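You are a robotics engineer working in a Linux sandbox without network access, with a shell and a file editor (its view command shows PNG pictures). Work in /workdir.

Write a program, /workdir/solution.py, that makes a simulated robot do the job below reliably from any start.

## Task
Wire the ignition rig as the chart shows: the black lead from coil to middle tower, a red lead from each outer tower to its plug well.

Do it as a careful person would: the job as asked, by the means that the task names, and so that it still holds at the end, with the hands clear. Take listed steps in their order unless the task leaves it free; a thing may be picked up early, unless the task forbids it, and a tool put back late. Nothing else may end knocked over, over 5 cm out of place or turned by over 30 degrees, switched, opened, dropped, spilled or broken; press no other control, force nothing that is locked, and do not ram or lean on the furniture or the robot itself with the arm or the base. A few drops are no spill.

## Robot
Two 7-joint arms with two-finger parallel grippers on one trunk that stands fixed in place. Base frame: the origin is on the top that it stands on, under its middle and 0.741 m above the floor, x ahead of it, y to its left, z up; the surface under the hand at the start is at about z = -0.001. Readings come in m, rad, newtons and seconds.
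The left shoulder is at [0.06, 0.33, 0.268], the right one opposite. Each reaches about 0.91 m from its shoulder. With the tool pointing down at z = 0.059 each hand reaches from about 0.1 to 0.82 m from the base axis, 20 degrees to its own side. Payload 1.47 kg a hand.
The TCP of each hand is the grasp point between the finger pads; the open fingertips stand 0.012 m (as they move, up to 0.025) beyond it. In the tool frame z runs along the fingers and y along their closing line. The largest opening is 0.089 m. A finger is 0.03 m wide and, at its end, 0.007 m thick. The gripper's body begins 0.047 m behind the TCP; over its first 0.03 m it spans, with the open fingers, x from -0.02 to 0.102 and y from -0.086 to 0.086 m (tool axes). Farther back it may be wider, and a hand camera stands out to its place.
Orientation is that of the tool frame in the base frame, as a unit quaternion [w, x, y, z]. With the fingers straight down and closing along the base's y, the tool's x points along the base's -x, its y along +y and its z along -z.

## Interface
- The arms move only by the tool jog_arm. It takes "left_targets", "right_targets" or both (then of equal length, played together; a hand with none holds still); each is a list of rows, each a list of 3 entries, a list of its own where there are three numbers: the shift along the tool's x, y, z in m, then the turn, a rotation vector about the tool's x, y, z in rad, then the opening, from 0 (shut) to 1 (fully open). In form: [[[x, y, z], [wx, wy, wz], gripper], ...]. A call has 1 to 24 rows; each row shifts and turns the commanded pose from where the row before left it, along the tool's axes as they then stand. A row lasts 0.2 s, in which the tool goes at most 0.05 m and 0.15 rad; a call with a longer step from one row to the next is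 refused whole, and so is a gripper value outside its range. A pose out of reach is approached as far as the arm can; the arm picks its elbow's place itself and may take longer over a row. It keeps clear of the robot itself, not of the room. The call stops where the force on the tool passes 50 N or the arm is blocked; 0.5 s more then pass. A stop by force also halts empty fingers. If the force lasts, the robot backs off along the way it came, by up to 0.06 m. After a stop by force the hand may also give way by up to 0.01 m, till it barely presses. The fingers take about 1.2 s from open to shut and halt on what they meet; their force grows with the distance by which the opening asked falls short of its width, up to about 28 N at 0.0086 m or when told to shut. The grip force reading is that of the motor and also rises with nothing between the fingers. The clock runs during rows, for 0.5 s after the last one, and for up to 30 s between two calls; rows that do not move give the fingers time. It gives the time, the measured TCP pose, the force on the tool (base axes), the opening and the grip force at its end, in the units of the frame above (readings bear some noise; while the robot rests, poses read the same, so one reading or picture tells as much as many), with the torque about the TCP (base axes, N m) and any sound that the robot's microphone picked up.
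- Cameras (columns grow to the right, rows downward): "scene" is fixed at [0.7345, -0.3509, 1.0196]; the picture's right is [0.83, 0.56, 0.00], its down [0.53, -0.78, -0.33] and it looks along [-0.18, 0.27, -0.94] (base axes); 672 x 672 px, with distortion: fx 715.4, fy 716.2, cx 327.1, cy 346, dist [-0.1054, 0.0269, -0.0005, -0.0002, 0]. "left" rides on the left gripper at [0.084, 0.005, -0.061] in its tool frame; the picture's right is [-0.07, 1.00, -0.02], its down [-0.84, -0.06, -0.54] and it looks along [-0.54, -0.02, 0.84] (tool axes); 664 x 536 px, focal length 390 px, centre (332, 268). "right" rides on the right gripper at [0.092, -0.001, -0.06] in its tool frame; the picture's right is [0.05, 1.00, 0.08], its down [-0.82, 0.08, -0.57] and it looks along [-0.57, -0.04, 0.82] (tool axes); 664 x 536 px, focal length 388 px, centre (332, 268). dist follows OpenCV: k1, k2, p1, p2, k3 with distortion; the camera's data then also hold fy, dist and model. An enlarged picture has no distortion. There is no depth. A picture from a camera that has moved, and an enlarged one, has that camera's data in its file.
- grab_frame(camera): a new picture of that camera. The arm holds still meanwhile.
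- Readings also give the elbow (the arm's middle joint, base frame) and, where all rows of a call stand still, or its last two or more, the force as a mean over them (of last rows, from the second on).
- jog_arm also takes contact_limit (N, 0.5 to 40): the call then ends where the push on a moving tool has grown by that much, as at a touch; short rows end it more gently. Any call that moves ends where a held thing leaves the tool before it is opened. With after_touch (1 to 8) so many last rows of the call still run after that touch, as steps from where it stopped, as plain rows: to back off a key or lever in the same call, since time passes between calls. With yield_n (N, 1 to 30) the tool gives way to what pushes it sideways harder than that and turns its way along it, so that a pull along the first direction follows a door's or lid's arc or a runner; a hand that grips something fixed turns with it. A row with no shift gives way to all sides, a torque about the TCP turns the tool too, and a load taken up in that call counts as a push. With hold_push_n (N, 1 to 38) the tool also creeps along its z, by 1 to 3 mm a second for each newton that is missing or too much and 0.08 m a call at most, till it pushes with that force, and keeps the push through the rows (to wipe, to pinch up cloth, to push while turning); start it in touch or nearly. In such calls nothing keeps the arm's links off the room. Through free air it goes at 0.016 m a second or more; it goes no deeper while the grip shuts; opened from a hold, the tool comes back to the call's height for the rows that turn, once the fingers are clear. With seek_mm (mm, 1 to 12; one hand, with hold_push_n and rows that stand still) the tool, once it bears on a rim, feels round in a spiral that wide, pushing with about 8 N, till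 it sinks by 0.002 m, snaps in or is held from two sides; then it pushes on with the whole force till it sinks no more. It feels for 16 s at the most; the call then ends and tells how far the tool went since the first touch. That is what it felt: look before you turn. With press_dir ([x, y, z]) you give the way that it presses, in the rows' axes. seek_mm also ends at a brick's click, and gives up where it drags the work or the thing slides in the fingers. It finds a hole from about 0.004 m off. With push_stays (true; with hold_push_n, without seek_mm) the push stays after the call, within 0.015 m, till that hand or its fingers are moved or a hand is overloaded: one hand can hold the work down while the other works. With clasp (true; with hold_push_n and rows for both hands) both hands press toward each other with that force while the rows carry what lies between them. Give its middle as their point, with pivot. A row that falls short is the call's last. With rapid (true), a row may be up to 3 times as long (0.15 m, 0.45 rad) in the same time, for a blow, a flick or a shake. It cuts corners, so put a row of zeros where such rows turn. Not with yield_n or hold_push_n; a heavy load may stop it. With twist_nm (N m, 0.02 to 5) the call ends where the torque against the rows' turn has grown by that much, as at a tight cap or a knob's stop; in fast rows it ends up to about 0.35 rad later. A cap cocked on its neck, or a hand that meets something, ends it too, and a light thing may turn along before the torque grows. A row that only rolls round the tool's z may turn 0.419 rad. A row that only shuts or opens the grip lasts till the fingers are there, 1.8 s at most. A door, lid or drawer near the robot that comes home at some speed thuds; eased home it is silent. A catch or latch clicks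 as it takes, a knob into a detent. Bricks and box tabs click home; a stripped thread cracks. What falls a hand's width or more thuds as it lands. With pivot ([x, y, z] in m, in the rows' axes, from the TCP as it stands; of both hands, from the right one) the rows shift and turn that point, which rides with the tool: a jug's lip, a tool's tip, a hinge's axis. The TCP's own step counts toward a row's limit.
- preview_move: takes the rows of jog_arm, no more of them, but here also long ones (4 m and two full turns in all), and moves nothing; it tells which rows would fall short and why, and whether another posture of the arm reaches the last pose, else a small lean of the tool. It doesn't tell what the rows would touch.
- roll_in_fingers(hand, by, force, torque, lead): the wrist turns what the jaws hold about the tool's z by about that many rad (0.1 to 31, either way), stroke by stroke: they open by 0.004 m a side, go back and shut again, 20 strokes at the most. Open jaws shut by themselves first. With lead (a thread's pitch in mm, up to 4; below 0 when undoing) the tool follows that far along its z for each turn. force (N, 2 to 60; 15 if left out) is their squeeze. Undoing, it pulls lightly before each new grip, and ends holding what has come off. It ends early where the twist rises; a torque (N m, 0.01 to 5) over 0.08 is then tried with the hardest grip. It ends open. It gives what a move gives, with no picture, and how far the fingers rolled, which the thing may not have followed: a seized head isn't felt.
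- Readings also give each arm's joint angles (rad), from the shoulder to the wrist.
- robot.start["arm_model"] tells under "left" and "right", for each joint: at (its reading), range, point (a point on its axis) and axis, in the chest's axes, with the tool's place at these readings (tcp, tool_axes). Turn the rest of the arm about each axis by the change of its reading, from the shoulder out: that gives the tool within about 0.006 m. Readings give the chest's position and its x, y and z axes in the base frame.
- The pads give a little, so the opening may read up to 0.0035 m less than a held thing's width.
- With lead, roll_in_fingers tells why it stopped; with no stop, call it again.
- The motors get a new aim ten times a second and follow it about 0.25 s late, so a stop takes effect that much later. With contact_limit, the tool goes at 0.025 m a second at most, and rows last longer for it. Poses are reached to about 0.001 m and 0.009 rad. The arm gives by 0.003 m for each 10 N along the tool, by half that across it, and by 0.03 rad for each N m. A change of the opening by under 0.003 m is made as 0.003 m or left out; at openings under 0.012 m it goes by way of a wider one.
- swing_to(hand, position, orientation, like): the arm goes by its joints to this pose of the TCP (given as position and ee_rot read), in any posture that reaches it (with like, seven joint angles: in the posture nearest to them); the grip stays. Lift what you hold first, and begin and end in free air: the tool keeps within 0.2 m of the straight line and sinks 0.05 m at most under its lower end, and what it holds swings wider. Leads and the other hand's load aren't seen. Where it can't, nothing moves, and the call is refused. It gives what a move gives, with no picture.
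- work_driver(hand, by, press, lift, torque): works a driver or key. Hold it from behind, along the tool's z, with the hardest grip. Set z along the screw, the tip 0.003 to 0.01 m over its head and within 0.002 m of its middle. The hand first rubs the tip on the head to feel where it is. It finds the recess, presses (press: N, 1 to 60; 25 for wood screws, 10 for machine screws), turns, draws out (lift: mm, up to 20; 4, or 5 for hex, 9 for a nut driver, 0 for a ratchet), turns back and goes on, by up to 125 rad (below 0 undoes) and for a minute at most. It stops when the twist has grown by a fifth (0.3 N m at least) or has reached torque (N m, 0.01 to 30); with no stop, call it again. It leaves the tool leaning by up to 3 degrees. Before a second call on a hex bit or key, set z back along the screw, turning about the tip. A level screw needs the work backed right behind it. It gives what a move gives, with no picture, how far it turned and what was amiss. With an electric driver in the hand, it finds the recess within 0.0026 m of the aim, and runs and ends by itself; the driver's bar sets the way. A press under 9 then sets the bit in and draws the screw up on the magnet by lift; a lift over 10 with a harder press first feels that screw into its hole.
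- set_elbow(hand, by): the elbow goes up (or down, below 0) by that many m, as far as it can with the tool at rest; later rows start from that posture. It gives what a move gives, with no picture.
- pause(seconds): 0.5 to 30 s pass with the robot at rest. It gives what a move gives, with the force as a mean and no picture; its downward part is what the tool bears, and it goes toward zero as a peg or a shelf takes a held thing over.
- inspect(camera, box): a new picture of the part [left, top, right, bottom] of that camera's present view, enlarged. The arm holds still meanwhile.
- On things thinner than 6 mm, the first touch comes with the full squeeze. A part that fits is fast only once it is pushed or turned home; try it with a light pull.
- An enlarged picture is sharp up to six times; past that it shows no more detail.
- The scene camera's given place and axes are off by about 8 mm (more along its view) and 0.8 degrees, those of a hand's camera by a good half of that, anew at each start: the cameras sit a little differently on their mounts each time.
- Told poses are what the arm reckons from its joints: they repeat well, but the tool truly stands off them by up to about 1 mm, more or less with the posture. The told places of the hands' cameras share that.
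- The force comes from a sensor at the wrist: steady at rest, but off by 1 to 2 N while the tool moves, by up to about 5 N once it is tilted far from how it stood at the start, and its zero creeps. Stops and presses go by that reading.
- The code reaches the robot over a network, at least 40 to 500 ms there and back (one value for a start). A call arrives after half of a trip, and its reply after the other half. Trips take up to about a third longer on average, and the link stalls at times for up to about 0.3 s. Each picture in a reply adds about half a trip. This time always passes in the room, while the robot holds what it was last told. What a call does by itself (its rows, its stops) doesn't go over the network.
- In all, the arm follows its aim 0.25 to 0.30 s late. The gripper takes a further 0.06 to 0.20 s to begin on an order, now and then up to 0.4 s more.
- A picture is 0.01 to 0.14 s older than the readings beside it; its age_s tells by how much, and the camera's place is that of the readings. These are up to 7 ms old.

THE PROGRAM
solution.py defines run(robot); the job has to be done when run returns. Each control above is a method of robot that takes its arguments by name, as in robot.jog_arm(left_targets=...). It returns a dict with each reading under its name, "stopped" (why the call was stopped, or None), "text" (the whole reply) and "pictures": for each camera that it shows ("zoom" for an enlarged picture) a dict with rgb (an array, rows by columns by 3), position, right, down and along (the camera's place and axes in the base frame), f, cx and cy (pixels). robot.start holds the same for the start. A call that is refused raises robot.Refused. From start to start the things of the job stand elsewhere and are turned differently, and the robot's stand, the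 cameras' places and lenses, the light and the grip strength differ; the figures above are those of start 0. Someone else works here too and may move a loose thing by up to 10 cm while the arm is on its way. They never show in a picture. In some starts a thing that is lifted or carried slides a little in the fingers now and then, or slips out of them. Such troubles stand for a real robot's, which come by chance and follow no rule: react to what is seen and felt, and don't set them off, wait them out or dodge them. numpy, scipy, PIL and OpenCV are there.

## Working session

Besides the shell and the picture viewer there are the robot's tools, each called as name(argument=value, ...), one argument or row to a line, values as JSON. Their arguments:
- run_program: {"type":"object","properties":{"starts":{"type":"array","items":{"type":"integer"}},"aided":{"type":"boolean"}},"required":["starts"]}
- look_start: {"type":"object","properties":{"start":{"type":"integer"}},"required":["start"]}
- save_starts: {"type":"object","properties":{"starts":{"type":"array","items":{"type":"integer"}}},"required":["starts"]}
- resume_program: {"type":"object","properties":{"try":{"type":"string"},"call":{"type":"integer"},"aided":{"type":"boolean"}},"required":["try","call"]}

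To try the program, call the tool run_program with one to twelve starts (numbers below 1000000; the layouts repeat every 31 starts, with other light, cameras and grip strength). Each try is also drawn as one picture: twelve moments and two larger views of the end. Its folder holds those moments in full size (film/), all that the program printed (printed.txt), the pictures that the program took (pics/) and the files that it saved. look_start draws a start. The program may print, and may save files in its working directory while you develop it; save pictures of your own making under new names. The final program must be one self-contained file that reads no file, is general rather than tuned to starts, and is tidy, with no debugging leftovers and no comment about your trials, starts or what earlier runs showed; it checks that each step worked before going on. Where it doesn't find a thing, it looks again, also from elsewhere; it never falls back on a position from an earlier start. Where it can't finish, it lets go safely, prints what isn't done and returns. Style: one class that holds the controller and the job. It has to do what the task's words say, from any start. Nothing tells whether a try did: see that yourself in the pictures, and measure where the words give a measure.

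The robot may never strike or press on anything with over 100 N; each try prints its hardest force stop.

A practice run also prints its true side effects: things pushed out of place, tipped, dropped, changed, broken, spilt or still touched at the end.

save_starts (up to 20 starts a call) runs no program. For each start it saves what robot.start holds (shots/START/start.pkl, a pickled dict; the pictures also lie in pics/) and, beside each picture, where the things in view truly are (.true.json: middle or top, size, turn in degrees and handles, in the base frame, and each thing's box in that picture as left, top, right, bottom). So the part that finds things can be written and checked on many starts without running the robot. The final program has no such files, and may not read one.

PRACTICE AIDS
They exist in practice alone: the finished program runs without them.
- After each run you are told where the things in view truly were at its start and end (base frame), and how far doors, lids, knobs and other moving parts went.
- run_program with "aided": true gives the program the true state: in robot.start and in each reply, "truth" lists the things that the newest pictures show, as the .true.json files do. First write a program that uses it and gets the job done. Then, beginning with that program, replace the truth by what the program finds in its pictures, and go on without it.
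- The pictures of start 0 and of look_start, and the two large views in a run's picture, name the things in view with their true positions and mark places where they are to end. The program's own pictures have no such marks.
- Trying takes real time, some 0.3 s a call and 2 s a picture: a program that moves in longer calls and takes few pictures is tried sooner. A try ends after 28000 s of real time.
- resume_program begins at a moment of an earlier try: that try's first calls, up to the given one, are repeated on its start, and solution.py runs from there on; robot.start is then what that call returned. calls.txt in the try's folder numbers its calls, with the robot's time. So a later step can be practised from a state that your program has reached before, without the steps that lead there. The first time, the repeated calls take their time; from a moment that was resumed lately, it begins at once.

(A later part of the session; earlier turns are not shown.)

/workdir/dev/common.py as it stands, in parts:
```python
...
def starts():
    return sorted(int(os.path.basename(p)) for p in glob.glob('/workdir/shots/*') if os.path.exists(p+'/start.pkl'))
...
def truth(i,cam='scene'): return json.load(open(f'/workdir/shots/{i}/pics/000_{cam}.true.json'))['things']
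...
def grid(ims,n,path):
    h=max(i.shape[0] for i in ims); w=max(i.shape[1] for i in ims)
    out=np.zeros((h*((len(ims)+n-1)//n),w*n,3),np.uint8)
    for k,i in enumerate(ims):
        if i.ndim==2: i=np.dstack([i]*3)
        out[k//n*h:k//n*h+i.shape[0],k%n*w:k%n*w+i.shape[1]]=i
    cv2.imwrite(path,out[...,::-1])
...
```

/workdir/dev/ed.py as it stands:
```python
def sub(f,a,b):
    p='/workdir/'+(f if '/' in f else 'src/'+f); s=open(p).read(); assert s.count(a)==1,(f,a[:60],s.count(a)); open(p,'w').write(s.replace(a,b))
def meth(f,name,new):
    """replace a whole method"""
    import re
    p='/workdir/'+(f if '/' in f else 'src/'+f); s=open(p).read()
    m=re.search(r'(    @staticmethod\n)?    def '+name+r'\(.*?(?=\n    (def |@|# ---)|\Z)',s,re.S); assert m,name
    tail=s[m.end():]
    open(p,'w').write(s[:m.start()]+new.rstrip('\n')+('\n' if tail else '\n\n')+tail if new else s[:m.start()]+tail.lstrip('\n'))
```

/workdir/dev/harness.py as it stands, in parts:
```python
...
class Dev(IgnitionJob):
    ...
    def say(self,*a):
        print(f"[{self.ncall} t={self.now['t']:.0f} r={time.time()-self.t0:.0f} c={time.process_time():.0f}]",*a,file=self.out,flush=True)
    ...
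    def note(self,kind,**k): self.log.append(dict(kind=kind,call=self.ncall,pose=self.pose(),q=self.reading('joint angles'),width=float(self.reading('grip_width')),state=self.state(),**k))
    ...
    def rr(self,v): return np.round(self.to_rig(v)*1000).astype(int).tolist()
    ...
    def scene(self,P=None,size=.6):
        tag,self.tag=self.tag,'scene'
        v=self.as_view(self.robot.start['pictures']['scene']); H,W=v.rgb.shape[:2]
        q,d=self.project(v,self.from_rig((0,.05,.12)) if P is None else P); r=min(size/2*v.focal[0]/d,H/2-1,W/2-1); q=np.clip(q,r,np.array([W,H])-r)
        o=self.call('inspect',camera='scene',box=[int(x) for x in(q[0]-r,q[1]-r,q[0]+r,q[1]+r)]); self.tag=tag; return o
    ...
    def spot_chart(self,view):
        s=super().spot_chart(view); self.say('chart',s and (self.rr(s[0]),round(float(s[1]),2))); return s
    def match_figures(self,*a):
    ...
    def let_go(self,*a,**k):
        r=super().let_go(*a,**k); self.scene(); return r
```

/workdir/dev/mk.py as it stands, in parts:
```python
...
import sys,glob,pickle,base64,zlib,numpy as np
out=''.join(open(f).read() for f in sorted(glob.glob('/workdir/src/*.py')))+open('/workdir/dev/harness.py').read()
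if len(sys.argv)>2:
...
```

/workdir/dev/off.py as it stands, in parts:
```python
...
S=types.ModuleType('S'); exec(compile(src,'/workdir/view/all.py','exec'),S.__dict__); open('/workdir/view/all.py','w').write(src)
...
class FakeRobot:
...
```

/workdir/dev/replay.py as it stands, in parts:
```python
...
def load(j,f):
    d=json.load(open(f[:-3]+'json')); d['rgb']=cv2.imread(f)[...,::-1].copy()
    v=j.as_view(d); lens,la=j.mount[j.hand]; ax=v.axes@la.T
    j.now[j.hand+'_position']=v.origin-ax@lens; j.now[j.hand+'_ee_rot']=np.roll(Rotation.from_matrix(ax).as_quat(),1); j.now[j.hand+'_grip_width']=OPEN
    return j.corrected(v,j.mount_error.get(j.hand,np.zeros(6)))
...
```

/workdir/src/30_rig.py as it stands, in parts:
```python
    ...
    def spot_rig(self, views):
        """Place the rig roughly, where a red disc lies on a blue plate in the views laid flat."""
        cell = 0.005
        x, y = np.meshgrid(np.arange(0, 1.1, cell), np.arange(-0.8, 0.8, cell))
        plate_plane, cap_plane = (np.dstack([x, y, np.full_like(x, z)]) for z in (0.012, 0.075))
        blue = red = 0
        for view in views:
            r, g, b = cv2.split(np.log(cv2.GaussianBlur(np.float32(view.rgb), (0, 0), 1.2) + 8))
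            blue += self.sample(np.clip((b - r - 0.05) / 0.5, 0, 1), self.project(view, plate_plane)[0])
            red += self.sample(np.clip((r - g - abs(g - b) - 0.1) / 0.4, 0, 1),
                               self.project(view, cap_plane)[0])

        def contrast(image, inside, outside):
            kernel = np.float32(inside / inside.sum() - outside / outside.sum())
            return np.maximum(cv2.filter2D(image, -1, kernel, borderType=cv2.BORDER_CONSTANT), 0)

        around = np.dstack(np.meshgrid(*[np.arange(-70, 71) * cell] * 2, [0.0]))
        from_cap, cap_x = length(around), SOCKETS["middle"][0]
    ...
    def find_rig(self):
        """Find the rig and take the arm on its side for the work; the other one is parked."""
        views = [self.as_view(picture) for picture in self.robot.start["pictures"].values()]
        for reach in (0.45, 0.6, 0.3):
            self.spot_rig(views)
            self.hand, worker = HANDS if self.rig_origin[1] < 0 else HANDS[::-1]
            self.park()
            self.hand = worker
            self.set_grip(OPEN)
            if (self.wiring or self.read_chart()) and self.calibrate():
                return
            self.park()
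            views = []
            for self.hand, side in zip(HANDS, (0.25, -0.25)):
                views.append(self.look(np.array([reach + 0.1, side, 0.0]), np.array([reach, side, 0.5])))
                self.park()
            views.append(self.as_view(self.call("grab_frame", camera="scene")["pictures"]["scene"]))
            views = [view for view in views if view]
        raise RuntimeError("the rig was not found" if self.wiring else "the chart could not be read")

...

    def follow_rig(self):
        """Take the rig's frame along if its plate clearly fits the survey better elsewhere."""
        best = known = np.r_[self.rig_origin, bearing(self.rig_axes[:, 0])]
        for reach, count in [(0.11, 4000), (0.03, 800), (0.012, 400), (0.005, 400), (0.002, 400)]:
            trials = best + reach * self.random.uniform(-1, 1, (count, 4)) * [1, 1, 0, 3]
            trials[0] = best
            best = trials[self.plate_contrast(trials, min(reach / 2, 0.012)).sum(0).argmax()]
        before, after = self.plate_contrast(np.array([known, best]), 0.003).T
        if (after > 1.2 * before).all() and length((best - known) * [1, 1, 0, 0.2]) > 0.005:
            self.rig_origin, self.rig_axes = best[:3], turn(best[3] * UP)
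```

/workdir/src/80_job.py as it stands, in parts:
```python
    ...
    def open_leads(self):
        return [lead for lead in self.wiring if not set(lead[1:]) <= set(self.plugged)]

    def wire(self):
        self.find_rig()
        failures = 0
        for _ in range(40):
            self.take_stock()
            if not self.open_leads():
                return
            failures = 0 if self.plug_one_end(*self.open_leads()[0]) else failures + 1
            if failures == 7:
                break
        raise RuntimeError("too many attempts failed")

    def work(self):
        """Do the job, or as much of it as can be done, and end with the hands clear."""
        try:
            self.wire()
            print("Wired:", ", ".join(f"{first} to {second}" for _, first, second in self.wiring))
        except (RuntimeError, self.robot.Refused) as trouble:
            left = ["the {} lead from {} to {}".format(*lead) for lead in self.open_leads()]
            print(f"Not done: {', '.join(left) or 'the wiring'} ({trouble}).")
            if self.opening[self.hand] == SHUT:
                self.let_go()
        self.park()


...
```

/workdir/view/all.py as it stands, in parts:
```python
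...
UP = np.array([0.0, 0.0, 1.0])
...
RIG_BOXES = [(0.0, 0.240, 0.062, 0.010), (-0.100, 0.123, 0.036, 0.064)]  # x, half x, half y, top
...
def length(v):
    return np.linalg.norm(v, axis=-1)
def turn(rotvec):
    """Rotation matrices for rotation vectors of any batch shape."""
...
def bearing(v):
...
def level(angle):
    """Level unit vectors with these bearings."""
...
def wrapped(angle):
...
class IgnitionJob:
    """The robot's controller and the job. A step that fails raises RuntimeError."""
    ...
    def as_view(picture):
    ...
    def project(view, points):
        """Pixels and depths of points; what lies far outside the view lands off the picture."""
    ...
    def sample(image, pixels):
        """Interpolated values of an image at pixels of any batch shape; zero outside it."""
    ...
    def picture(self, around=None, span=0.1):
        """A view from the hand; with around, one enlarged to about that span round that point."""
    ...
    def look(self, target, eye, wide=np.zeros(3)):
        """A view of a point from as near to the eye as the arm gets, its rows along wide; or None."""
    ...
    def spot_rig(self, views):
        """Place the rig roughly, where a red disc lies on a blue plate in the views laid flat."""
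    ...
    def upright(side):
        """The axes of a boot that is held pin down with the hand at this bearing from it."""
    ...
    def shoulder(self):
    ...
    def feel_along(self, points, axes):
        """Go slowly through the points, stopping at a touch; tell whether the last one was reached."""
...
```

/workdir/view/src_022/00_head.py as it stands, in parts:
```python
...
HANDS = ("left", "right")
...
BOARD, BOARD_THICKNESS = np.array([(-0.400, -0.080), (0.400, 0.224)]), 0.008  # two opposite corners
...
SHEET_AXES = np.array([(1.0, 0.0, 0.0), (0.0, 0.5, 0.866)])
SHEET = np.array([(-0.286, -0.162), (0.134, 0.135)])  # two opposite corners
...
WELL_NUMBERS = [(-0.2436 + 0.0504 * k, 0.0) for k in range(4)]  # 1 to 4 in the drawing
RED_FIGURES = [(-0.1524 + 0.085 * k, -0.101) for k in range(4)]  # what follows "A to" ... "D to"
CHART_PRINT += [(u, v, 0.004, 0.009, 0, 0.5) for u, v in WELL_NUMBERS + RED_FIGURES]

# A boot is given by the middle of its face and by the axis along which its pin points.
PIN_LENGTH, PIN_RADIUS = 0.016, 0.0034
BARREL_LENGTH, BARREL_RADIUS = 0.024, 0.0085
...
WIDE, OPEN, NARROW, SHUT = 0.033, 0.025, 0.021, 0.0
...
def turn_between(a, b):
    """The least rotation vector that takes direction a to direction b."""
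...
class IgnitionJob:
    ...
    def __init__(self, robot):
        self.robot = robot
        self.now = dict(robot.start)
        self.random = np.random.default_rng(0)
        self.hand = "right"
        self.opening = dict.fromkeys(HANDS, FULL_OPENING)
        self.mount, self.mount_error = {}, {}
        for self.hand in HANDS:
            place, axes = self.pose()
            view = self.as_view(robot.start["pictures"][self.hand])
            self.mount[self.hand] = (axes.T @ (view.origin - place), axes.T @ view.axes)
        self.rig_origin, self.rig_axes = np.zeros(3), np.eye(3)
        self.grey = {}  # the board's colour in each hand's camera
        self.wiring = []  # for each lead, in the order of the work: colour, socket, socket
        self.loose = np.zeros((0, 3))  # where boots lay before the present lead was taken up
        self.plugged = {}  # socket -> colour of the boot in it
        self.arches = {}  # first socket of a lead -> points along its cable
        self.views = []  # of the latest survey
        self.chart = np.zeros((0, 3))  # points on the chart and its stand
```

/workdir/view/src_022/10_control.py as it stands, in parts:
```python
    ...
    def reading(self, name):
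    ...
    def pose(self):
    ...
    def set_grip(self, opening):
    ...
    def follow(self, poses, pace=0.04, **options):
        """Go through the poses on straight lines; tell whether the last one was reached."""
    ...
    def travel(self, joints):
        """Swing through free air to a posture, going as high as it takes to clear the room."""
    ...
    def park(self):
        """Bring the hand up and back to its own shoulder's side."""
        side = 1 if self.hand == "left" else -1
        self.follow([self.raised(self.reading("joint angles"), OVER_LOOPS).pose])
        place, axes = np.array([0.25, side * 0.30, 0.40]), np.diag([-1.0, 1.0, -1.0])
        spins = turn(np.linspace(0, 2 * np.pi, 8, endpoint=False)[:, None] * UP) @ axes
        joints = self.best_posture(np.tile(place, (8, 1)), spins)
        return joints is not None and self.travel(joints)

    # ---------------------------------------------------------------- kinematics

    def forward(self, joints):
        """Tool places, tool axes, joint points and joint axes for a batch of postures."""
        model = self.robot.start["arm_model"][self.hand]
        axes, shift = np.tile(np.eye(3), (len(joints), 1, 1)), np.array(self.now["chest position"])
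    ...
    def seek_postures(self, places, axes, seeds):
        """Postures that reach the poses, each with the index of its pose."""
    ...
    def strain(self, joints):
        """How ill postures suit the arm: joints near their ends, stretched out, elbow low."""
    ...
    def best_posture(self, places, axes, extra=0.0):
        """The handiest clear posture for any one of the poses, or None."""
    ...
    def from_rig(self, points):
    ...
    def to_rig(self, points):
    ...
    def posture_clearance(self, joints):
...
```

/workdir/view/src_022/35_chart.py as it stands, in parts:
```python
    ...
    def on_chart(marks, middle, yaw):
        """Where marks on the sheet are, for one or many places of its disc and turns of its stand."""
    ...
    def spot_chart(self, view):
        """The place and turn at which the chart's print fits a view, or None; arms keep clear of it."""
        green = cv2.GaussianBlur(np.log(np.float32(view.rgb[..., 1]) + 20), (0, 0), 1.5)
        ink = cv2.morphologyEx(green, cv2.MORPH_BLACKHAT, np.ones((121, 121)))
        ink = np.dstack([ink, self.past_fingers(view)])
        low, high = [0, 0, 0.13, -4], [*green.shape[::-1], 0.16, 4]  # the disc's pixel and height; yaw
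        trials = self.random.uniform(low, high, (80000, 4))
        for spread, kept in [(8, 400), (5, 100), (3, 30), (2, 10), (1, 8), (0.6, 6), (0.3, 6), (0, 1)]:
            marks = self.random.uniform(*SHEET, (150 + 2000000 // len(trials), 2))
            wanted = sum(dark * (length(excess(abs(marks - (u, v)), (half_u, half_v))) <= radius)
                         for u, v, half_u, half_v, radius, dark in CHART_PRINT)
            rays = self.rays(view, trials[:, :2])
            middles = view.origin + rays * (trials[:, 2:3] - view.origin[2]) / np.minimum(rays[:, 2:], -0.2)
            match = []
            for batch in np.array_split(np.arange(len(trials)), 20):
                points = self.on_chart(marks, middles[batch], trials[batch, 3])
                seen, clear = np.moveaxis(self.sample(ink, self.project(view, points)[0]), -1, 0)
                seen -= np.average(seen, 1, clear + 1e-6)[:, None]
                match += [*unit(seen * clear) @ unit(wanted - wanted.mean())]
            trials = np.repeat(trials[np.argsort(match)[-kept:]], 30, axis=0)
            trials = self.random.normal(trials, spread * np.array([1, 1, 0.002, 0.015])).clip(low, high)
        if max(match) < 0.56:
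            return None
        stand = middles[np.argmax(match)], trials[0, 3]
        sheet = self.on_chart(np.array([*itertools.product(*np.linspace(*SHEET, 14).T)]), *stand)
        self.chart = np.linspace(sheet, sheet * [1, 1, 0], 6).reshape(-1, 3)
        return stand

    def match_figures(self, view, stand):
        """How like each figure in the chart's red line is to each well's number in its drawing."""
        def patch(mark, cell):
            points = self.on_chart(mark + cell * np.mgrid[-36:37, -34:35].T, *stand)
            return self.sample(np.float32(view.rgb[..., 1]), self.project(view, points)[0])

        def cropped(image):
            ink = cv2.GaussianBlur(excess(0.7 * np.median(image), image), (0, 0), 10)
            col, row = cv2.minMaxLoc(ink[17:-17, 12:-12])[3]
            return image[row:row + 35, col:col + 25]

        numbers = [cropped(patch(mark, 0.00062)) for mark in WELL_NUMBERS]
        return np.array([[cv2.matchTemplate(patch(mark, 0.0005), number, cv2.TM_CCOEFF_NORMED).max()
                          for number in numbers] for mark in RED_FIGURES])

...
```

View /workdir/view/m.png

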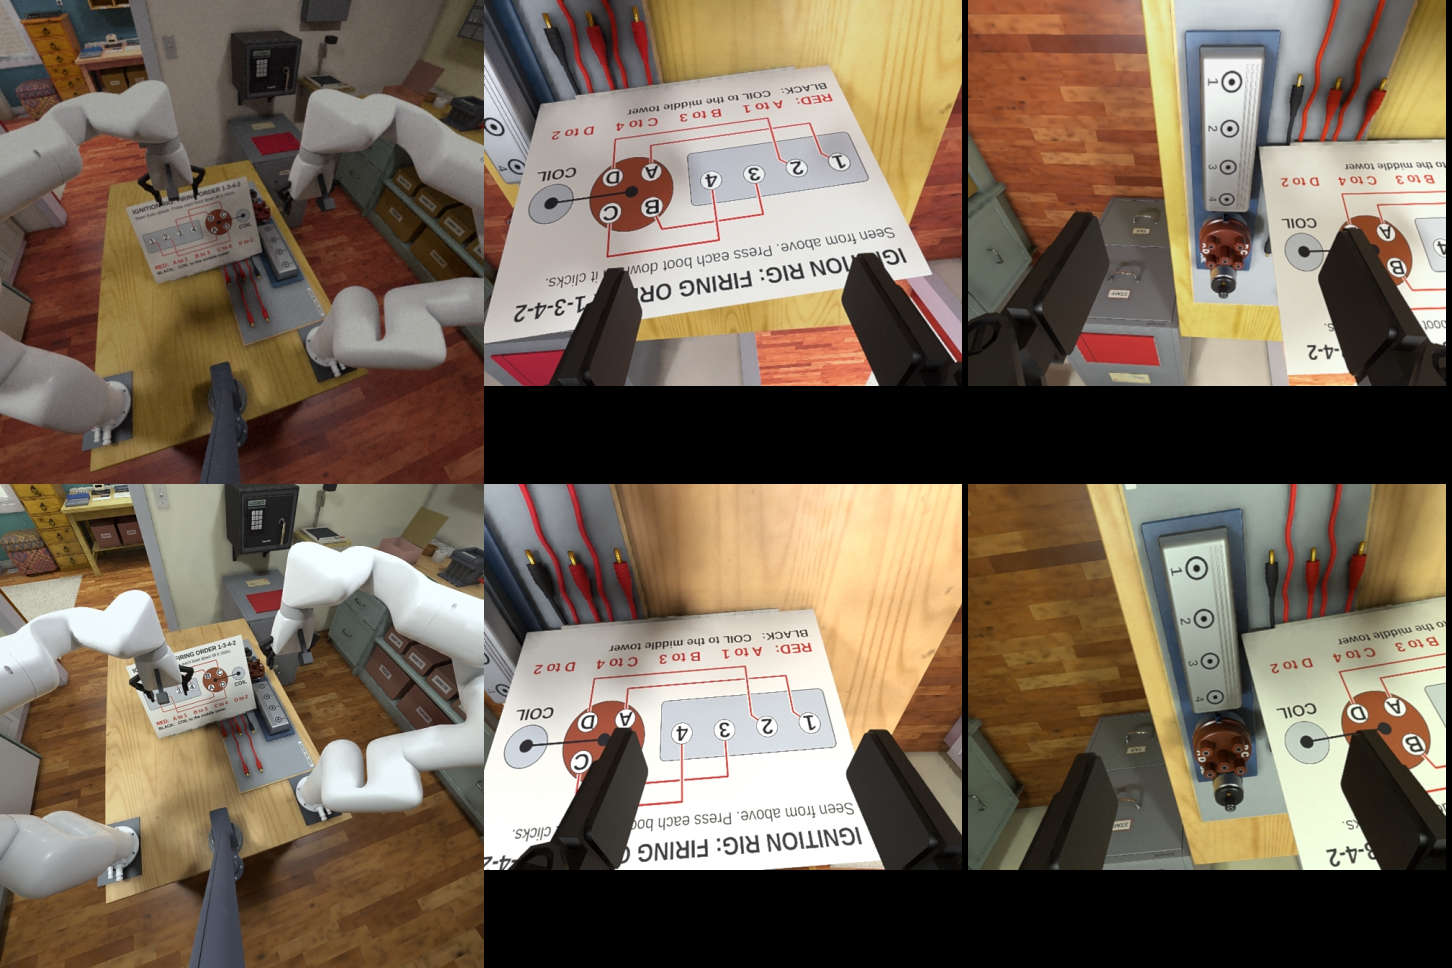

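```bash
cd /workdir/dev && cat > t_spot2.py <<'E'
from off import *
def maps(j,views,b0,b1,r0,r1,k):
    cell = 0.005
    x, y = np.meshgrid(np.arange(0, 1.1, cell), np.arange(-0.8, 0.8, cell))
    plate_plane, cap_plane = (np.dstack([x, y, np.full_like(x, z)]) for z in (0.012, 0.075))
    blue = red = 0
    for view in views:
        r, g, b = cv2.split(np.log(cv2.GaussianBlur(np.float32(view.rgb), (0, 0), 1.2) + 8))
        blue += j.sample(np.clip((b - r - b0) / b1, 0, 1), j.project(view, plate_plane)[0])
        red += j.sample(np.clip((r - g - k*abs(g - b) - r0) / r1, 0, 1), j.project(view, cap_plane)[0])
    return x,y,blue,red
def contrast(image, inside, outside):
    kernel = np.float32(inside / inside.sum() - outside / outside.sum())
    return np.maximum(cv2.filter2D(image, -1, kernel, borderType=cv2.BORDER_CONSTANT), 0)
around = np.dstack(np.meshgrid(*[np.arange(-70, 71) * .005] * 2, [0.0])); from_cap, cap_x = length(around), .085
R={}
for n in common.starts()[int(sys.argv[1])::2]:
    st=common.load(n); T={t['name']:t for c in('scene','left','right') for t in common.truth(n,c)}
    j=S.IgnitionJob(FakeRobot(st)); V=[j.as_view(p) for p in st['pictures'].values()]
    r=T.get('ignition rig')
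    if r: o,a=np.array(r['centre']),np.radians(r['yaw'])
    else: j.spot_rig(V); o,a=j.rig_origin,bearing(j.rig_axes[:,0])
    c=o+.085*level(a)
    x,y,blue,_=maps(j,V,.05,.5,.1,.4,1)
    caps={k:contrast(maps(j,V,.05,.5,*k)[3], from_cap < 0.044, (from_cap > 0.055) & (from_cap < 0.075)) for k in[(.1,.4,1),(.2,.4,.5),(.3,.4,.3),(0,.3,1)]}
    yaws=np.radians(np.arange(0,360,4)); P=[]
    for yaw in yaws:
        along, across, _ = np.moveaxis(around @ turn(yaw * UP) + [cap_x, 0, 0], -1, 0)
        plate, cover = (np.maximum(abs(along - a_) - hx, abs(across) - hy) for a_, hx, hy, _ in RIG_BOXES)
        P.append(contrast(blue, (plate < 0) & (cover > 0) & (from_cap > 0.047),(plate > 0) & (plate < 0.03)))
    P=np.array(P); near=(abs(wrapped(yaws-a))<.25)[:,None,None]&(np.hypot(x-c[0],y-c[1])<.05)
    for k,cap in caps.items():
        for p in(1,2,3):
            s=cap*P**p; R.setdefault((k,p),[]).append(((s[near].max()/s[~near].max())**(2/(1+p)),n))
for k,v in R.items(): print(k,' '.join('%d:%.2f'%(n,r) for r,n in sorted(v)[:4]))
E
export OMP_NUM_THREADS=1; (python t_spot2.py 0 > /tmp/a.txt & python t_spot2.py 1 > /tmp/b.txt; wait); paste /tmp/a.txt <(cut -d')' -f3 /tmp/b.txt)
```

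```text
((0.1, 0.4, 1), 1) 243:0.43 5:1.23 218:1.36 0:1.41	 12:1.24 233:1.38 211:1.45 27:1.49
((0.1, 0.4, 1), 2) 243:0.92 5:1.29 218:1.51 0:1.58	 12:1.33 233:1.51 211:1.63 254:1.71
((0.1, 0.4, 1), 3) 243:1.31 5:1.32 103:1.54 218:1.60	 12:1.38 233:1.57 226:1.70 211:1.73
((0.2, 0.4, 0.5), 1) 5:1.22 218:1.37 0:1.41 249:1.47	 12:1.24 233:1.39 211:1.44 29:1.47
((0.2, 0.4, 0.5), 2) 5:1.28 218:1.53 103:1.53 0:1.58	 12:1.33 233:1.51 211:1.63 237:1.72
((0.2, 0.4, 0.5), 3) 5:1.31 103:1.51 218:1.61 249:1.67	 12:1.38 233:1.58 226:1.63 211:1.72
((0.3, 0.4, 0.3), 1) 5:1.20 218:1.38 0:1.41 249:1.48	 12:1.24 233:1.40 211:1.44 29:1.47
((0.3, 0.4, 0.3), 2) 5:1.26 103:1.49 218:1.54 0:1.58	 12:1.33 233:1.52 211:1.63 237:1.71
((0.3, 0.4, 0.3), 3) 5:1.30 103:1.48 218:1.63 249:1.68	 12:1.38 233:1.59 226:1.62 211:1.72
((0, 0.3, 1), 1) 5:1.23 218:1.36 243:1.37 0:1.40	 12:1.24 233:1.38 211:1.44 254:1.50
((0, 0.3, 1), 2) 5:1.32 218:1.51 0:1.58 249:1.63	 12:1.33 233:1.50 211:1.63 254:1.72
((0, 0.3, 1), 3) 5:1.34 218:1.60 249:1.69 0:1.70	 12:1.38 233:1.55 226:1.63 211:1.73
```

```bash
cd /workdir/dev && ls ../runs/021_start26/film; python - <<'E'
import cv2,glob,common
fs=sorted(glob.glob('/workdir/runs/021_start26/pics/*_right.png'))
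print([f.split('/')[-1][:3] for f in fs][:40])
ims=[cv2.resize(cv2.imread(f)[...,::-1],None,fx=.5,fy=.5,interpolation=cv2.INTER_AREA) for f in fs[1:17]]
common.grid(ims,4,'/workdir/view/m.png')
E
```

```text
00_0s.png
01_32s.png
02_71s.png
03_118s.png
04_167s.png
05_252s.png
06_390s.png
07_553s.png
08_752s.png
09_905s.png
10_1106s.png
11_1251s.png
['000', '009', '013', '017', '021', '024', '030', '035', '039', '042', '046', '050', '053', '057', '061', '064', '068', '101', '108', '111', '115', '118', '122', '125', '129', '132', '143', '277', '281', '284', '287', '290', '301', '304', '317', '337', '341', '344', '347', '356']
```

View /workdir/view/m.png

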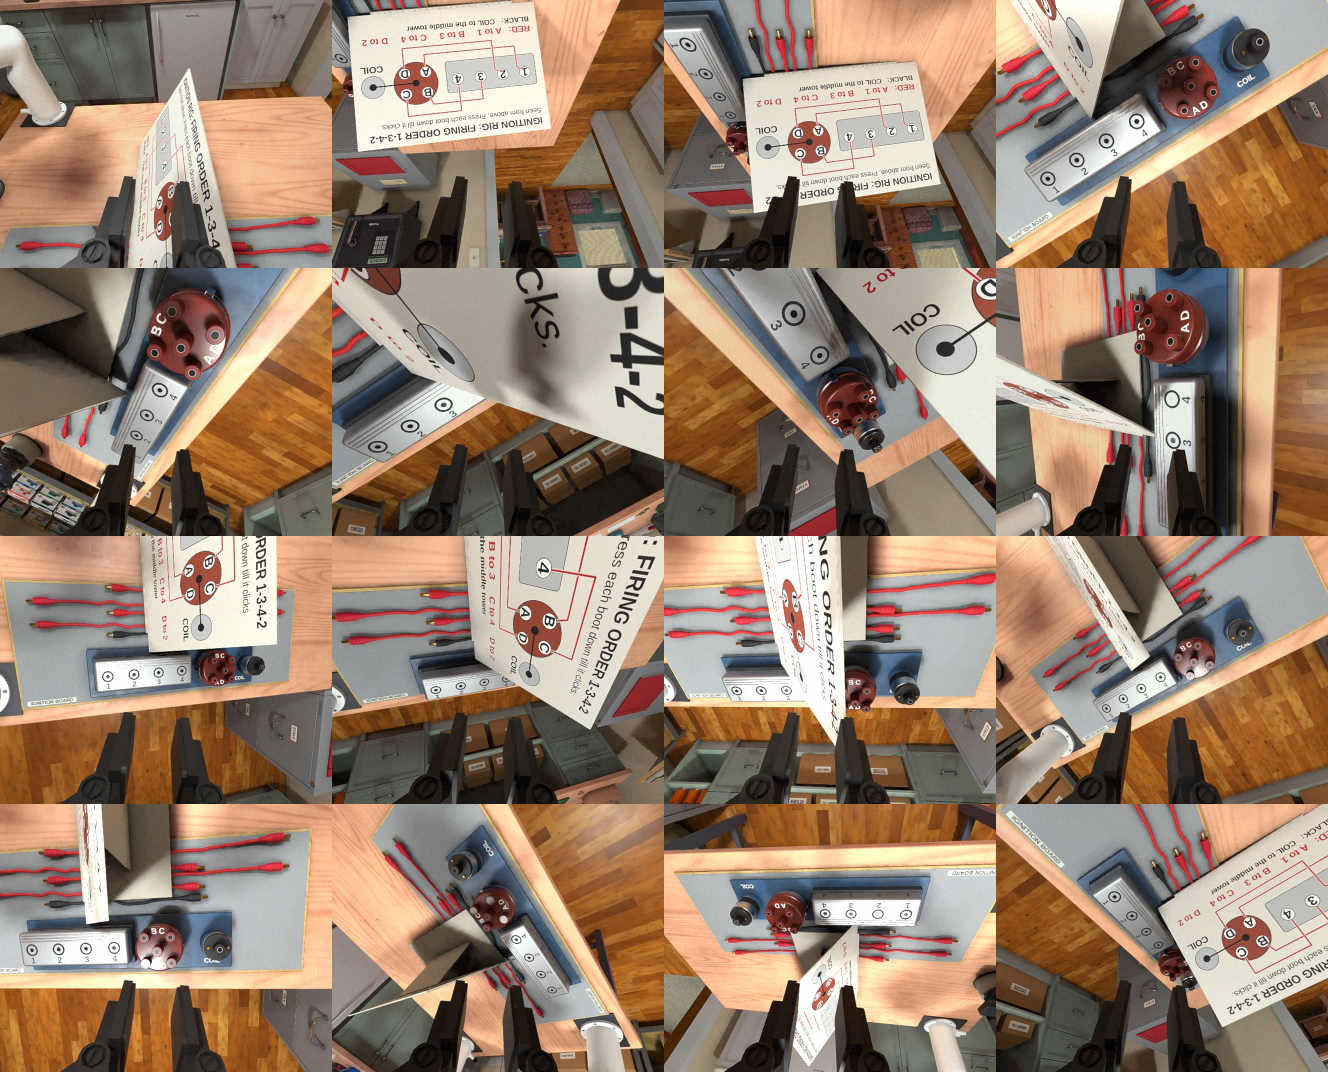

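```bash
cd /workdir/dev && grep -h "chart (" ../runs/021_start{62,63,64,65}/say.txt | cut -d']' -f2- | tr '\n' ' '; cat > /tmp/e4.py <<'E'
import sys; sys.path.insert(0,'/workdir/dev')
from ed import *
sub('30_rig.py','(r - g - abs(g - b) - 0.1) / 0.4','(r - g - abs(g - b) / 2 - 0.2) / 0.4')
sub('30_rig.py','(plate > 0) & (plate < 0.03))','(plate > 0) & (plate < 0.03)) ** 2')
sub('00_head.py','''CHART_PRINT += [(u, v, 0.004, 0.009, 0, 0.5) for u, v in WELL_NUMBERS + RED_FIGURES]
''','''CHART_PRINT += [(u, v, 0.004, 0.009, 0, 0.5) for u, v in WELL_NUMBERS + RED_FIGURES]
CHART_HOLD = np.array([(-0.076, 0.175), (-0.076, 0.125)])  # over the middle of its top edge, and on it
CHART_ASIDE = (0.076, 0.53, 0.0)  # in the rig's frame: with its disc over this, it is out of the way
''')
sub('10_control.py','''        self.chart = np.zeros((0, 3))  # points on the chart and its stand
''','''        self.stand = None  # of the chart: the middle of its drawn disc, and its yaw
        self.chart = np.zeros((0, 3))  # points on the chart and under it
''')
sub('35_chart.py','''"""The place and turn at which the chart's print fits a view, or None; arms keep clear of it."""''',
 '''"""Tell whether the chart's print fits a view, and if so note where it stands."""''')
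sub('35_chart.py','''        if max(match) < 0.56:
            return None
        stand = middles[np.argmax(match)], trials[0, 3]
        sheet = self.on_chart(np.array([*itertools.product(*np.linspace(*SHEET, 14).T)]), *stand)
        self.chart = np.linspace(sheet, sheet * [1, 1, 0], 6).reshape(-1, 3)
        return stand
''','''        if max(match) < 0.56:
            return False
        self.stand = middles[np.argmax(match)], trials[0, 3]
        sheet = self.on_chart(np.array([*itertools.product(*np.linspace(*SHEET, 14).T)]), *self.stand)
        self.chart = np.linspace(sheet, sheet * [1, 1, 0], 6).reshape(-1, 3)
        return True
''')
sub('35_chart.py','def match_figures(self, view, stand):','def match_figures(self, view):')
sub('35_chart.py','-34:35].T, *stand)','-34:35].T, *self.stand)')
meth('35_chart.py','read_chart','''    def chart_views(self):
        """Seek the chart from one side after another; give a close view each time that it is found."""
        around = self.from_rig((0.0, 0.38, 0.1))
        for yaw in np.radians([0, -90, 90, -20, 20, 180, -45, 45, 0]) + bearing(self.rig_axes[:, 0]):
            ahead = level(yaw + np.pi / 2)
            view = self.look(around + 0.15 * ahead, around - 0.3 * ahead + 0.4 * UP, level(yaw))
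            if view and self.spot_chart(view):
                middle = self.on_chart(np.array(WELL_NUMBERS + RED_FIGURES), *self.stand)[2:].mean(0)
                wide = level(self.stand[1])
                view = self.look(middle, middle + 0.32 * (UP + np.cross(wide, UP)), wide)
                if view and self.spot_chart(view):
                    yield view

    def read_chart(self):
        """Read which well belongs to each outer tower; tell whether that worked."""
        for view in self.chart_views():
            match = self.match_figures(view)
            if len(set(match.argmax(1))) == 4 and match.max(1).min() > 0.6:
                wells = dict(zip("ABCD", map(str, match.argmax(1) + 1)))
                # The far side comes first. Loops then hem A in, so its lead begins at the well.
                reds = [("D", wells["D"]), (wells["A"], "A"), ("B", wells["B"]), ("C", wells["C"])]
                self.wiring = [("black", "coil", "middle")] + [("red", *ends) for ends in reds]
                return True
        return False

    def carry_chart(self, middle, yaw):
        """Pinch the chart's top edge, lift it off what it stands on, and set it down as given."""
        over, hold = self.on_chart(CHART_HOLD, *self.stand)
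        over_goal, goal = self.on_chart(CHART_HOLD, np.r_[middle[:2], self.stand[0][2]], yaw)
        side = np.pi * ((self.shoulder() - hold) @ level(self.stand[1]) > 0)
        slanted = turn(turn_between(UP, SHEET_AXES[1])) @ self.upright(side) @ turn([0, 0.75, 0])
        first, last = turn(np.outer([self.stand[1], yaw], UP)) @ slanted
        self.set_grip(2 * WIDE)
        joints = self.best_posture((over + 0.05 * UP)[None], first[None])
        if joints is None or not self.travel(joints):
            return
        if self.follow([(over, first)]) and self.feel_along([hold], first):
            self.set_grip(SHUT)
            self.follow([(hold + 0.03 * UP, first), (goal + 0.03 * UP, last)], pace=0.012)
            place, axes = self.pose()
            self.feel_along([place - 0.055 * UP], axes)
            self.set_grip(2 * WIDE)
        place, axes = self.pose()
        self.follow([(place - 0.05 * axes[:, 2] + 0.03 * UP, axes)], pace=0.018)

    def stand_chart(self, middle, yaw):
        """Have the spare hand bring the chart to this stand, and see that it is there."""
        for _ in range(4):
            if not any(self.chart_views()):
                break
            if length((self.stand[0] - middle)[:2]) < 0.025 and abs(wrapped(self.stand[1] - yaw)) < 0.2:
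                return
            self.change_hands()
            self.carry_chart(middle, yaw)
            self.change_hands()
        raise RuntimeError("the chart could not be moved")
''')
sub('35_chart.py','over_goal, goal = self.on_chart(CHART_HOLD, np.r_[middle[:2], self.stand[0][2]], yaw)','goal = self.on_chart(CHART_HOLD, np.r_[middle[:2], self.stand[0][2]], yaw)[1]')
sub('10_control.py','''        return joints is not None and self.travel(joints)

''','''        return joints is not None and self.travel(joints)

    def change_hands(self):
        self.park()
        self.hand = HANDS[self.hand == HANDS[0]]

''')
sub('30_rig.py','''            self.hand, worker = HANDS if self.rig_origin[1] < 0 else HANDS[::-1]
            self.park()
            self.hand = worker
''','''            self.hand = "left" if self.rig_origin[1] < 0 else "right"
            self.change_hands()
''')
sub('80_job.py','''    def wire(self):
        self.find_rig()
''','''    def wire(self):
''')
s=open('/workdir/src/80_job.py').read()
s=s[:s.index('    def work(self)')]+'''    def wire_with_chart_aside(self):
        home = self.stand
        try:
            self.stand_chart(self.from_rig(CHART_ASIDE), bearing(self.rig_axes[:, 0]))
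            self.wire()
        finally:
            self.stand_chart(*home)

    def work(self):
        """Do the job, or as much of it as can be done, and end with the hands clear."""
        try:
            self.find_rig()
            if self.to_rig(self.chart)[:, 1].min() < BOARD[1, 1]:
                self.wire_with_chart_aside()
            else:
                self.wire()
            print("Wired:", ", ".join(f"{first} to {second}" for _, first, second in self.wiring))
        except (RuntimeError, self.robot.Refused) as trouble:
            print(f"Not done: {trouble}.")
            for colour, first, second in self.open_leads():
                print(f"The {colour} lead from {first} to {second} is not wired.")
            if self.opening[self.hand] == SHUT:
                self.let_go()
        self.park()


def run(robot):
    IgnitionJob(robot).work()
'''
open('/workdir/src/80_job.py','w').write(s)
sub('dev/harness.py',"self.say('chart',s and (self.rr(s[0]),round(float(s[1]),2))); return s","self.say('chart',s and (self.rr(self.stand[0]),round(float(self.stand[1]),2)),[(self.rr(np.array(x['centre'])),x['yaw'],x['tilt']) for x in self.now.get('truth') or [] if 'chart' in x['name']]); return s")
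sub('dev/harness.py',"    def follow_rig(self):","""    def set_grip(self,o):
        super().set_grip(o)
        if self.tag=='cc': self.say('cc grip',self.reading('grip_width'),self.reading('contact_force'),self.reading('joint angles')); self.picture(); self.scene(self.pose()[0]-.1*UP,.8)
    def carry_chart(self,*a):
        self.tag='cc'; self.note('cc',args=a); super().carry_chart(*a); self.say('carried chart'); self.scene(self.pose()[0]-.1*UP,.8); self.tag='chart'
    def follow_rig(self):""")
E
python /tmp/e4.py; cat > t_cc.py <<'E'
from off import *
for n in(26,212,243):
  st=common.load(n); j=S.IgnitionJob(FakeRobot(st)); j.rig_origin=np.array([.536,-.285,.003]); j.rig_axes=turn(np.radians(3)*UP); j.hand='left'
  j.stand=(j.from_rig(np.array([-4,202,143])/1e3),-1.44)
  sheet = j.on_chart(np.array([*itertools.product(*np.linspace(*SHEET, 14).T)]), *j.stand); j.chart=np.linspace(sheet, sheet * [1, 1, 0], 6).reshape(-1, 3)
  over,hold=j.on_chart(CHART_HOLD,*j.stand); print(over,hold,j.shoulder())
  for sl in(.6,.75,.9):
    first=turn(j.stand[1]*UP)@turn(turn_between(UP, SHEET_AXES[1])) @ j.upright(0.) @ turn([0, sl, 0])
    for p in(over+.05*UP,over-.05*first[:,2],over,hold):
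        q,_=j.seek_postures(p[None],first[None],30)
        x,y,z=(j.shoulder()-p)@first
        print(sl,len(q),'%.3f'%np.hypot(np.hypot(x,y)-.076,z+.247),len(q) and (j.strain(q).min().round(1),j.posture_clearance(q)[0].max().round(3),q[j.strain(q).argmin()].round(1)))
  break
E
OMP_NUM_THREADS=1 python t_cc.py
```

```text
 chart ([33, 552, 149], 0.1)  chart ([35, 553, 149], 0.11)  chart ([103, 538, 132], 0.01)  chart ([102, 540, 132], 0.02)  chart ([82, 541, 141], 3.06)  chart ([81, 542, 142], -3.22)  chart ([47, 563, 146], 3.11)  chart ([47, 562, 146], -3.17) [0.598 0.003 0.298] [0.573 0.    0.254] [0.06  0.33  0.268]
0.6 17 0.626 (np.float64(0.0), np.float64(0.037), array([ 0.4,  0.7, -0.2,  0.9,  0.9,  1.8, -1. ]))
0.6 17 0.630 (np.float64(0.0), np.float64(0.036), array([ 0.1,  0.7,  0.2,  0.9,  0.6,  1.7, -1. ]))
0.6 21 0.607 (np.float64(0.0), np.float64(0.003), array([ 0.4,  0.7, -0.2,  1.1,  0.9,  1.7, -1.1]))
0.6 19 0.572 (np.float64(0.0), np.float64(-0.013), array([ 0.4,  0.6, -0.2,  1.3,  0.8,  1.5, -1.2]))
0.75 19 0.595 (np.float64(0.0), np.float64(0.037), array([ 0.4,  0.6, -0.2,  1.2,  1. ,  1.6, -1.1]))
0.75 17 0.595 (np.float64(0.0), np.float64(0.032), array([ 0.3,  0.6, -0.3,  1.2,  1. ,  1.7, -1.2]))
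0.75 13 0.578 (np.float64(0.0), np.float64(0.001), array([ 0.4,  0.6, -0.2,  1.3,  1. ,  1.5, -1.2]))
0.75 19 0.544 (np.float64(0.0), np.float64(-0.014), array([ 0.4,  0.5, -0.2,  1.5,  1. ,  1.4, -1.3]))
0.9 17 0.565 (np.float64(0.0), np.float64(0.037), array([ 0.4,  0.5, -0.3,  1.4,  1.1,  1.5, -1.2]))
0.9 23 0.561 (np.float64(0.0), np.float64(0.029), array([ 0.4,  0.5, -0.3,  1.4,  1.1,  1.6, -1.3]))
0.9 24 0.549 (np.float64(0.0), np.float64(0.001), array([ 0.4,  0.5, -0.2,  1.5,  1.1,  1.5, -1.3]))
0.9 17 0.516 (np.float64(0.0), np.float64(-0.02), array([ 0.4,  0.4, -0.2,  1.6,  1.1,  1.4, -1.4]))Traceback (most recent call last):
  File "/tmp/e4.py", line 10, in <module>
    sub('10_control.py','''        self.chart = np.zeros((0, 3))  # points on the chart and its stand
    ~~~^^^^^^^^^^^^^^^^^^^^^^^^^^^^^^^^^^^^^^^^^^^^^^^^^^^^^^^^^^^^^^^^^^^^^^^^^^^^^^^^^^^^^^^^^^^^^^
    ''','''        self.stand = None  # of the chart: the middle of its drawn disc, and its yaw
    ^^^^^^^^^^^^^^^^^^^^^^^^^^^^^^^^^^^^^^^^^^^^^^^^^^^^^^^^^^^^^^^^^^^^^^^^^^^^^^^^^^^^^^^^^^^
            self.chart = np.zeros((0, 3))  # points on the chart and under it
            ^^^^^^^^^^^^^^^^^^^^^^^^^^^^^^^^^^^^^^^^^^^^^^^^^^^^^^^^^^^^^^^^^
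    ''')
    ^^^^
  File "/workdir/dev/ed.py", line 2, in sub
    p='/workdir/'+(f if '/' in f else 'src/'+f); s=open(p).read(); assert s.count(a)==1,(f,a[:60],s.count(a)); open(p,'w').write(s.replace(a,b))
                                                                          ^^^^^^^^^^^^^
AssertionError: ('10_control.py', '        self.chart = np.zeros((0, 3))  # points on the chart', 0)
```

```bash
cd /workdir/dev && python - <<'E'
s=open('/tmp/e4.py').read()
a=s.index("sub('30_rig.py','(r - g"); b=s.index("sub('10_control.py','''        self.chart")
s=s[:a]+s[b:].replace("sub('10_control.py','''        self.chart","sub('00_head.py','''        self.chart",1).replace('0, 0.75, 0','0, 0.8, 0')
exec(s)
E
python mk.py run_full.py && cd .. && python -c "import solution" && awk 'length>110' src/*.py
```

```text
(no output)
```

run_program(
  starts=[26,212,243],
  aided=true,
)

```text
start 26: the program ran to its end; ended at 958 s after 564 calls; force stops 0; side effects: none; picture: runs/027_start26/film.png
truly, at the start (base frame, m): coil lead middle [0.532, -0.189, 0.008]; black lead boot middle [0.372, -0.196, 0.012], turned 96.0 degrees; black lead boot middle [0.692, -0.181, 0.012], turned -91.0 degrees; red plug lead middle [0.446, -0.166, 0.008]; red lead boot middle [0.206, -0.176, 0.012], turned -105.0 degrees; red lead boot middle [0.686, -0.158, 0.012], turned 96.0 degrees; red plug lead middle [0.614, -0.131, 0.008]; red lead boot middle [0.374, -0.142, 0.012], turned -96.0 degrees; red lead boot middle [0.854, -0.12, 0.012], turned 113.0 degrees; red plug lead middle [0.443, -0.116, 0.008]; red lead boot middle [0.203, -0.124, 0.012], turned 93.0 degrees; red lead boot middle [0.683, -0.118, 0.012], turned -96.0 degrees; red plug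 lead middle [0.612, -0.081, 0.008]; red lead boot middle [0.372, -0.083, 0.013], turned -119.0 degrees; red lead boot middle [0.851, -0.063, 0.012], turned 96.0 degrees; ignition rig middle [0.536, -0.285, 0.059], turned 3.0 degrees
truly, at the end (base frame, m): coil lead middle [0.674, -0.276, 0.213]; black lead boot middle [0.732, -0.275, 0.121], turned -168.0 degrees; black lead boot middle [0.622, -0.281, 0.127], turned -106.0 degrees; red plug lead middle [0.514, -0.298, 0.214]; red lead boot middle [0.647, -0.304, 0.117], turned 91.0 degrees; red lead boot middle [0.407, -0.29, 0.079], turned 6.0 degrees; red plug lead middle [0.471, -0.297, 0.214]; red lead boot middle [0.347, -0.293, 0.081], turned -81.0 degrees; red lead boot middle [0.599, -0.305, 0.117], turned 164.0 degrees; red plug lead middle [0.564, -0.259, 0.223]; red lead boot middle [0.527, -0.285, 0.079], turned -107.0 degrees; red lead boot middle [0.645, -0.256, 0.118], turned 81.0 degrees; red plug lead middle [0.571, -0.247, 0.192]; red lead boot middle [0.597, -0.258, 0.117], turned -29.0 degrees; red lead boot middle [0.468, -0.288, 0.08], turned 109.0 degrees
Wired: coil to middle, D to 2, 1 to A, B to 3, C to 4

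start 212: the program ran to its end; ended at 367 s after 192 calls; force stops 0; side effects: none; picture: runs/027_start212/film.png
truly, at the start (base frame, m): coil lead middle [0.532, -0.189, 0.008]; black lead boot middle [0.372, -0.196, 0.012], turned 96.0 degrees; black lead boot middle [0.692, -0.181, 0.012], turned -91.0 degrees; red plug lead middle [0.446, -0.166, 0.008]; red lead boot middle [0.206, -0.176, 0.012], turned -105.0 degrees; red plug lead middle [0.614, -0.131, 0.008]; red lead boot middle [0.374, -0.142, 0.012], turned -96.0 degrees; red plug lead middle [0.443, -0.116, 0.008]; red lead boot middle [0.203, -0.124, 0.012], turned 93.0 degrees; red plug lead middle [0.612, -0.081, 0.008]; red lead boot middle [0.372, -0.083, 0.013], turned -119.0 degrees; ignition chart middle [0.534, -0.017, 0.139], turned -87.0 degrees; ignition rig middle [0.536, -0.285, 0.059], turned 3.0 degrees; ignition board middle [0.533, -0.213, -0.001], turned 3.0 degrees
truly, at the end (base frame, m): coil lead middle [0.532, -0.189, 0.008]; black lead boot middle [0.372, -0.196, 0.012], turned 96.0 degrees; black lead boot middle [0.692, -0.181, 0.012], turned -91.0 degrees; red plug lead middle [0.446, -0.166, 0.008]; red lead boot middle [0.206, -0.176, 0.012], turned -105.0 degrees; red lead boot middle [0.686, -0.158, 0.012], turned 96.0 degrees; red plug lead middle [0.614, -0.131, 0.008]; red lead boot middle [0.374, -0.142, 0.012], turned -96.0 degrees; red plug lead middle [0.443, -0.116, 0.008]; red lead boot middle [0.203, -0.124, 0.012], turned 93.0 degrees; red plug lead middle [0.612, -0.081, 0.008]; red lead boot middle [0.372, -0.083, 0.013], turned -119.0 degrees
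Not done: the chart could not be read.

start 243: the program ran to its end; ended at 851 s after 481 calls; force stops 0; side effects: none; picture: runs/027_start243/film.png
truly, at the start (base frame, m): coil lead middle [0.532, -0.189, 0.008]; black lead boot middle [0.372, -0.196, 0.012], turned 96.0 degrees; red plug lead middle [0.446, -0.166, 0.008]; red lead boot middle [0.206, -0.176, 0.012], turned -105.0 degrees; red plug lead middle [0.614, -0.131, 0.008]; red lead boot middle [0.374, -0.142, 0.012], turned -96.0 degrees; red plug lead middle [0.443, -0.116, 0.008]; red lead boot middle [0.203, -0.124, 0.012], turned 93.0 degrees; red plug lead middle [0.612, -0.081, 0.008]; red lead boot middle [0.372, -0.083, 0.013], turned -119.0 degrees; ignition chart middle [0.534, -0.017, 0.139], turned -87.0 degrees; ignition rig middle [0.536, -0.285, 0.059], turned 3.0 degrees; ignition board middle [0.533, -0.213, -0.001], turned 3.0 degrees
truly, at the end (base frame, m): coil lead middle [0.677, -0.279, 0.214]; black lead boot middle [0.732, -0.275, 0.122], turned -141.0 degrees; black lead boot middle [0.622, -0.281, 0.128], turned -104.0 degrees; red plug lead middle [0.463, -0.296, 0.213]; red lead boot middle [0.347, -0.293, 0.08], turned -75.0 degrees; red lead boot middle [0.598, -0.306, 0.117], turned 144.0 degrees; red plug lead middle [0.601, -0.259, 0.136]; red lead boot middle [0.526, -0.285, 0.08], turned -34.0 degrees; red lead boot middle [0.645, -0.255, 0.118], turned 84.0 degrees; red plug lead middle [0.519, -0.296, 0.216]; red lead boot middle [0.646, -0.304, 0.117], turned 78.0 degrees; red lead boot middle [0.407, -0.29, 0.079], turned 50.0 degrees; red plug lead middle [0.571, -0.247, 0.136]; red lead boot middle [0.596, -0.258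, 0.118], turned -42.0 degrees; red lead boot middle [0.467, -0.288, 0.08], turned 67.0 degrees
Wired: coil to middle, D to 2, 1 to A, B to 3, C to 4
```

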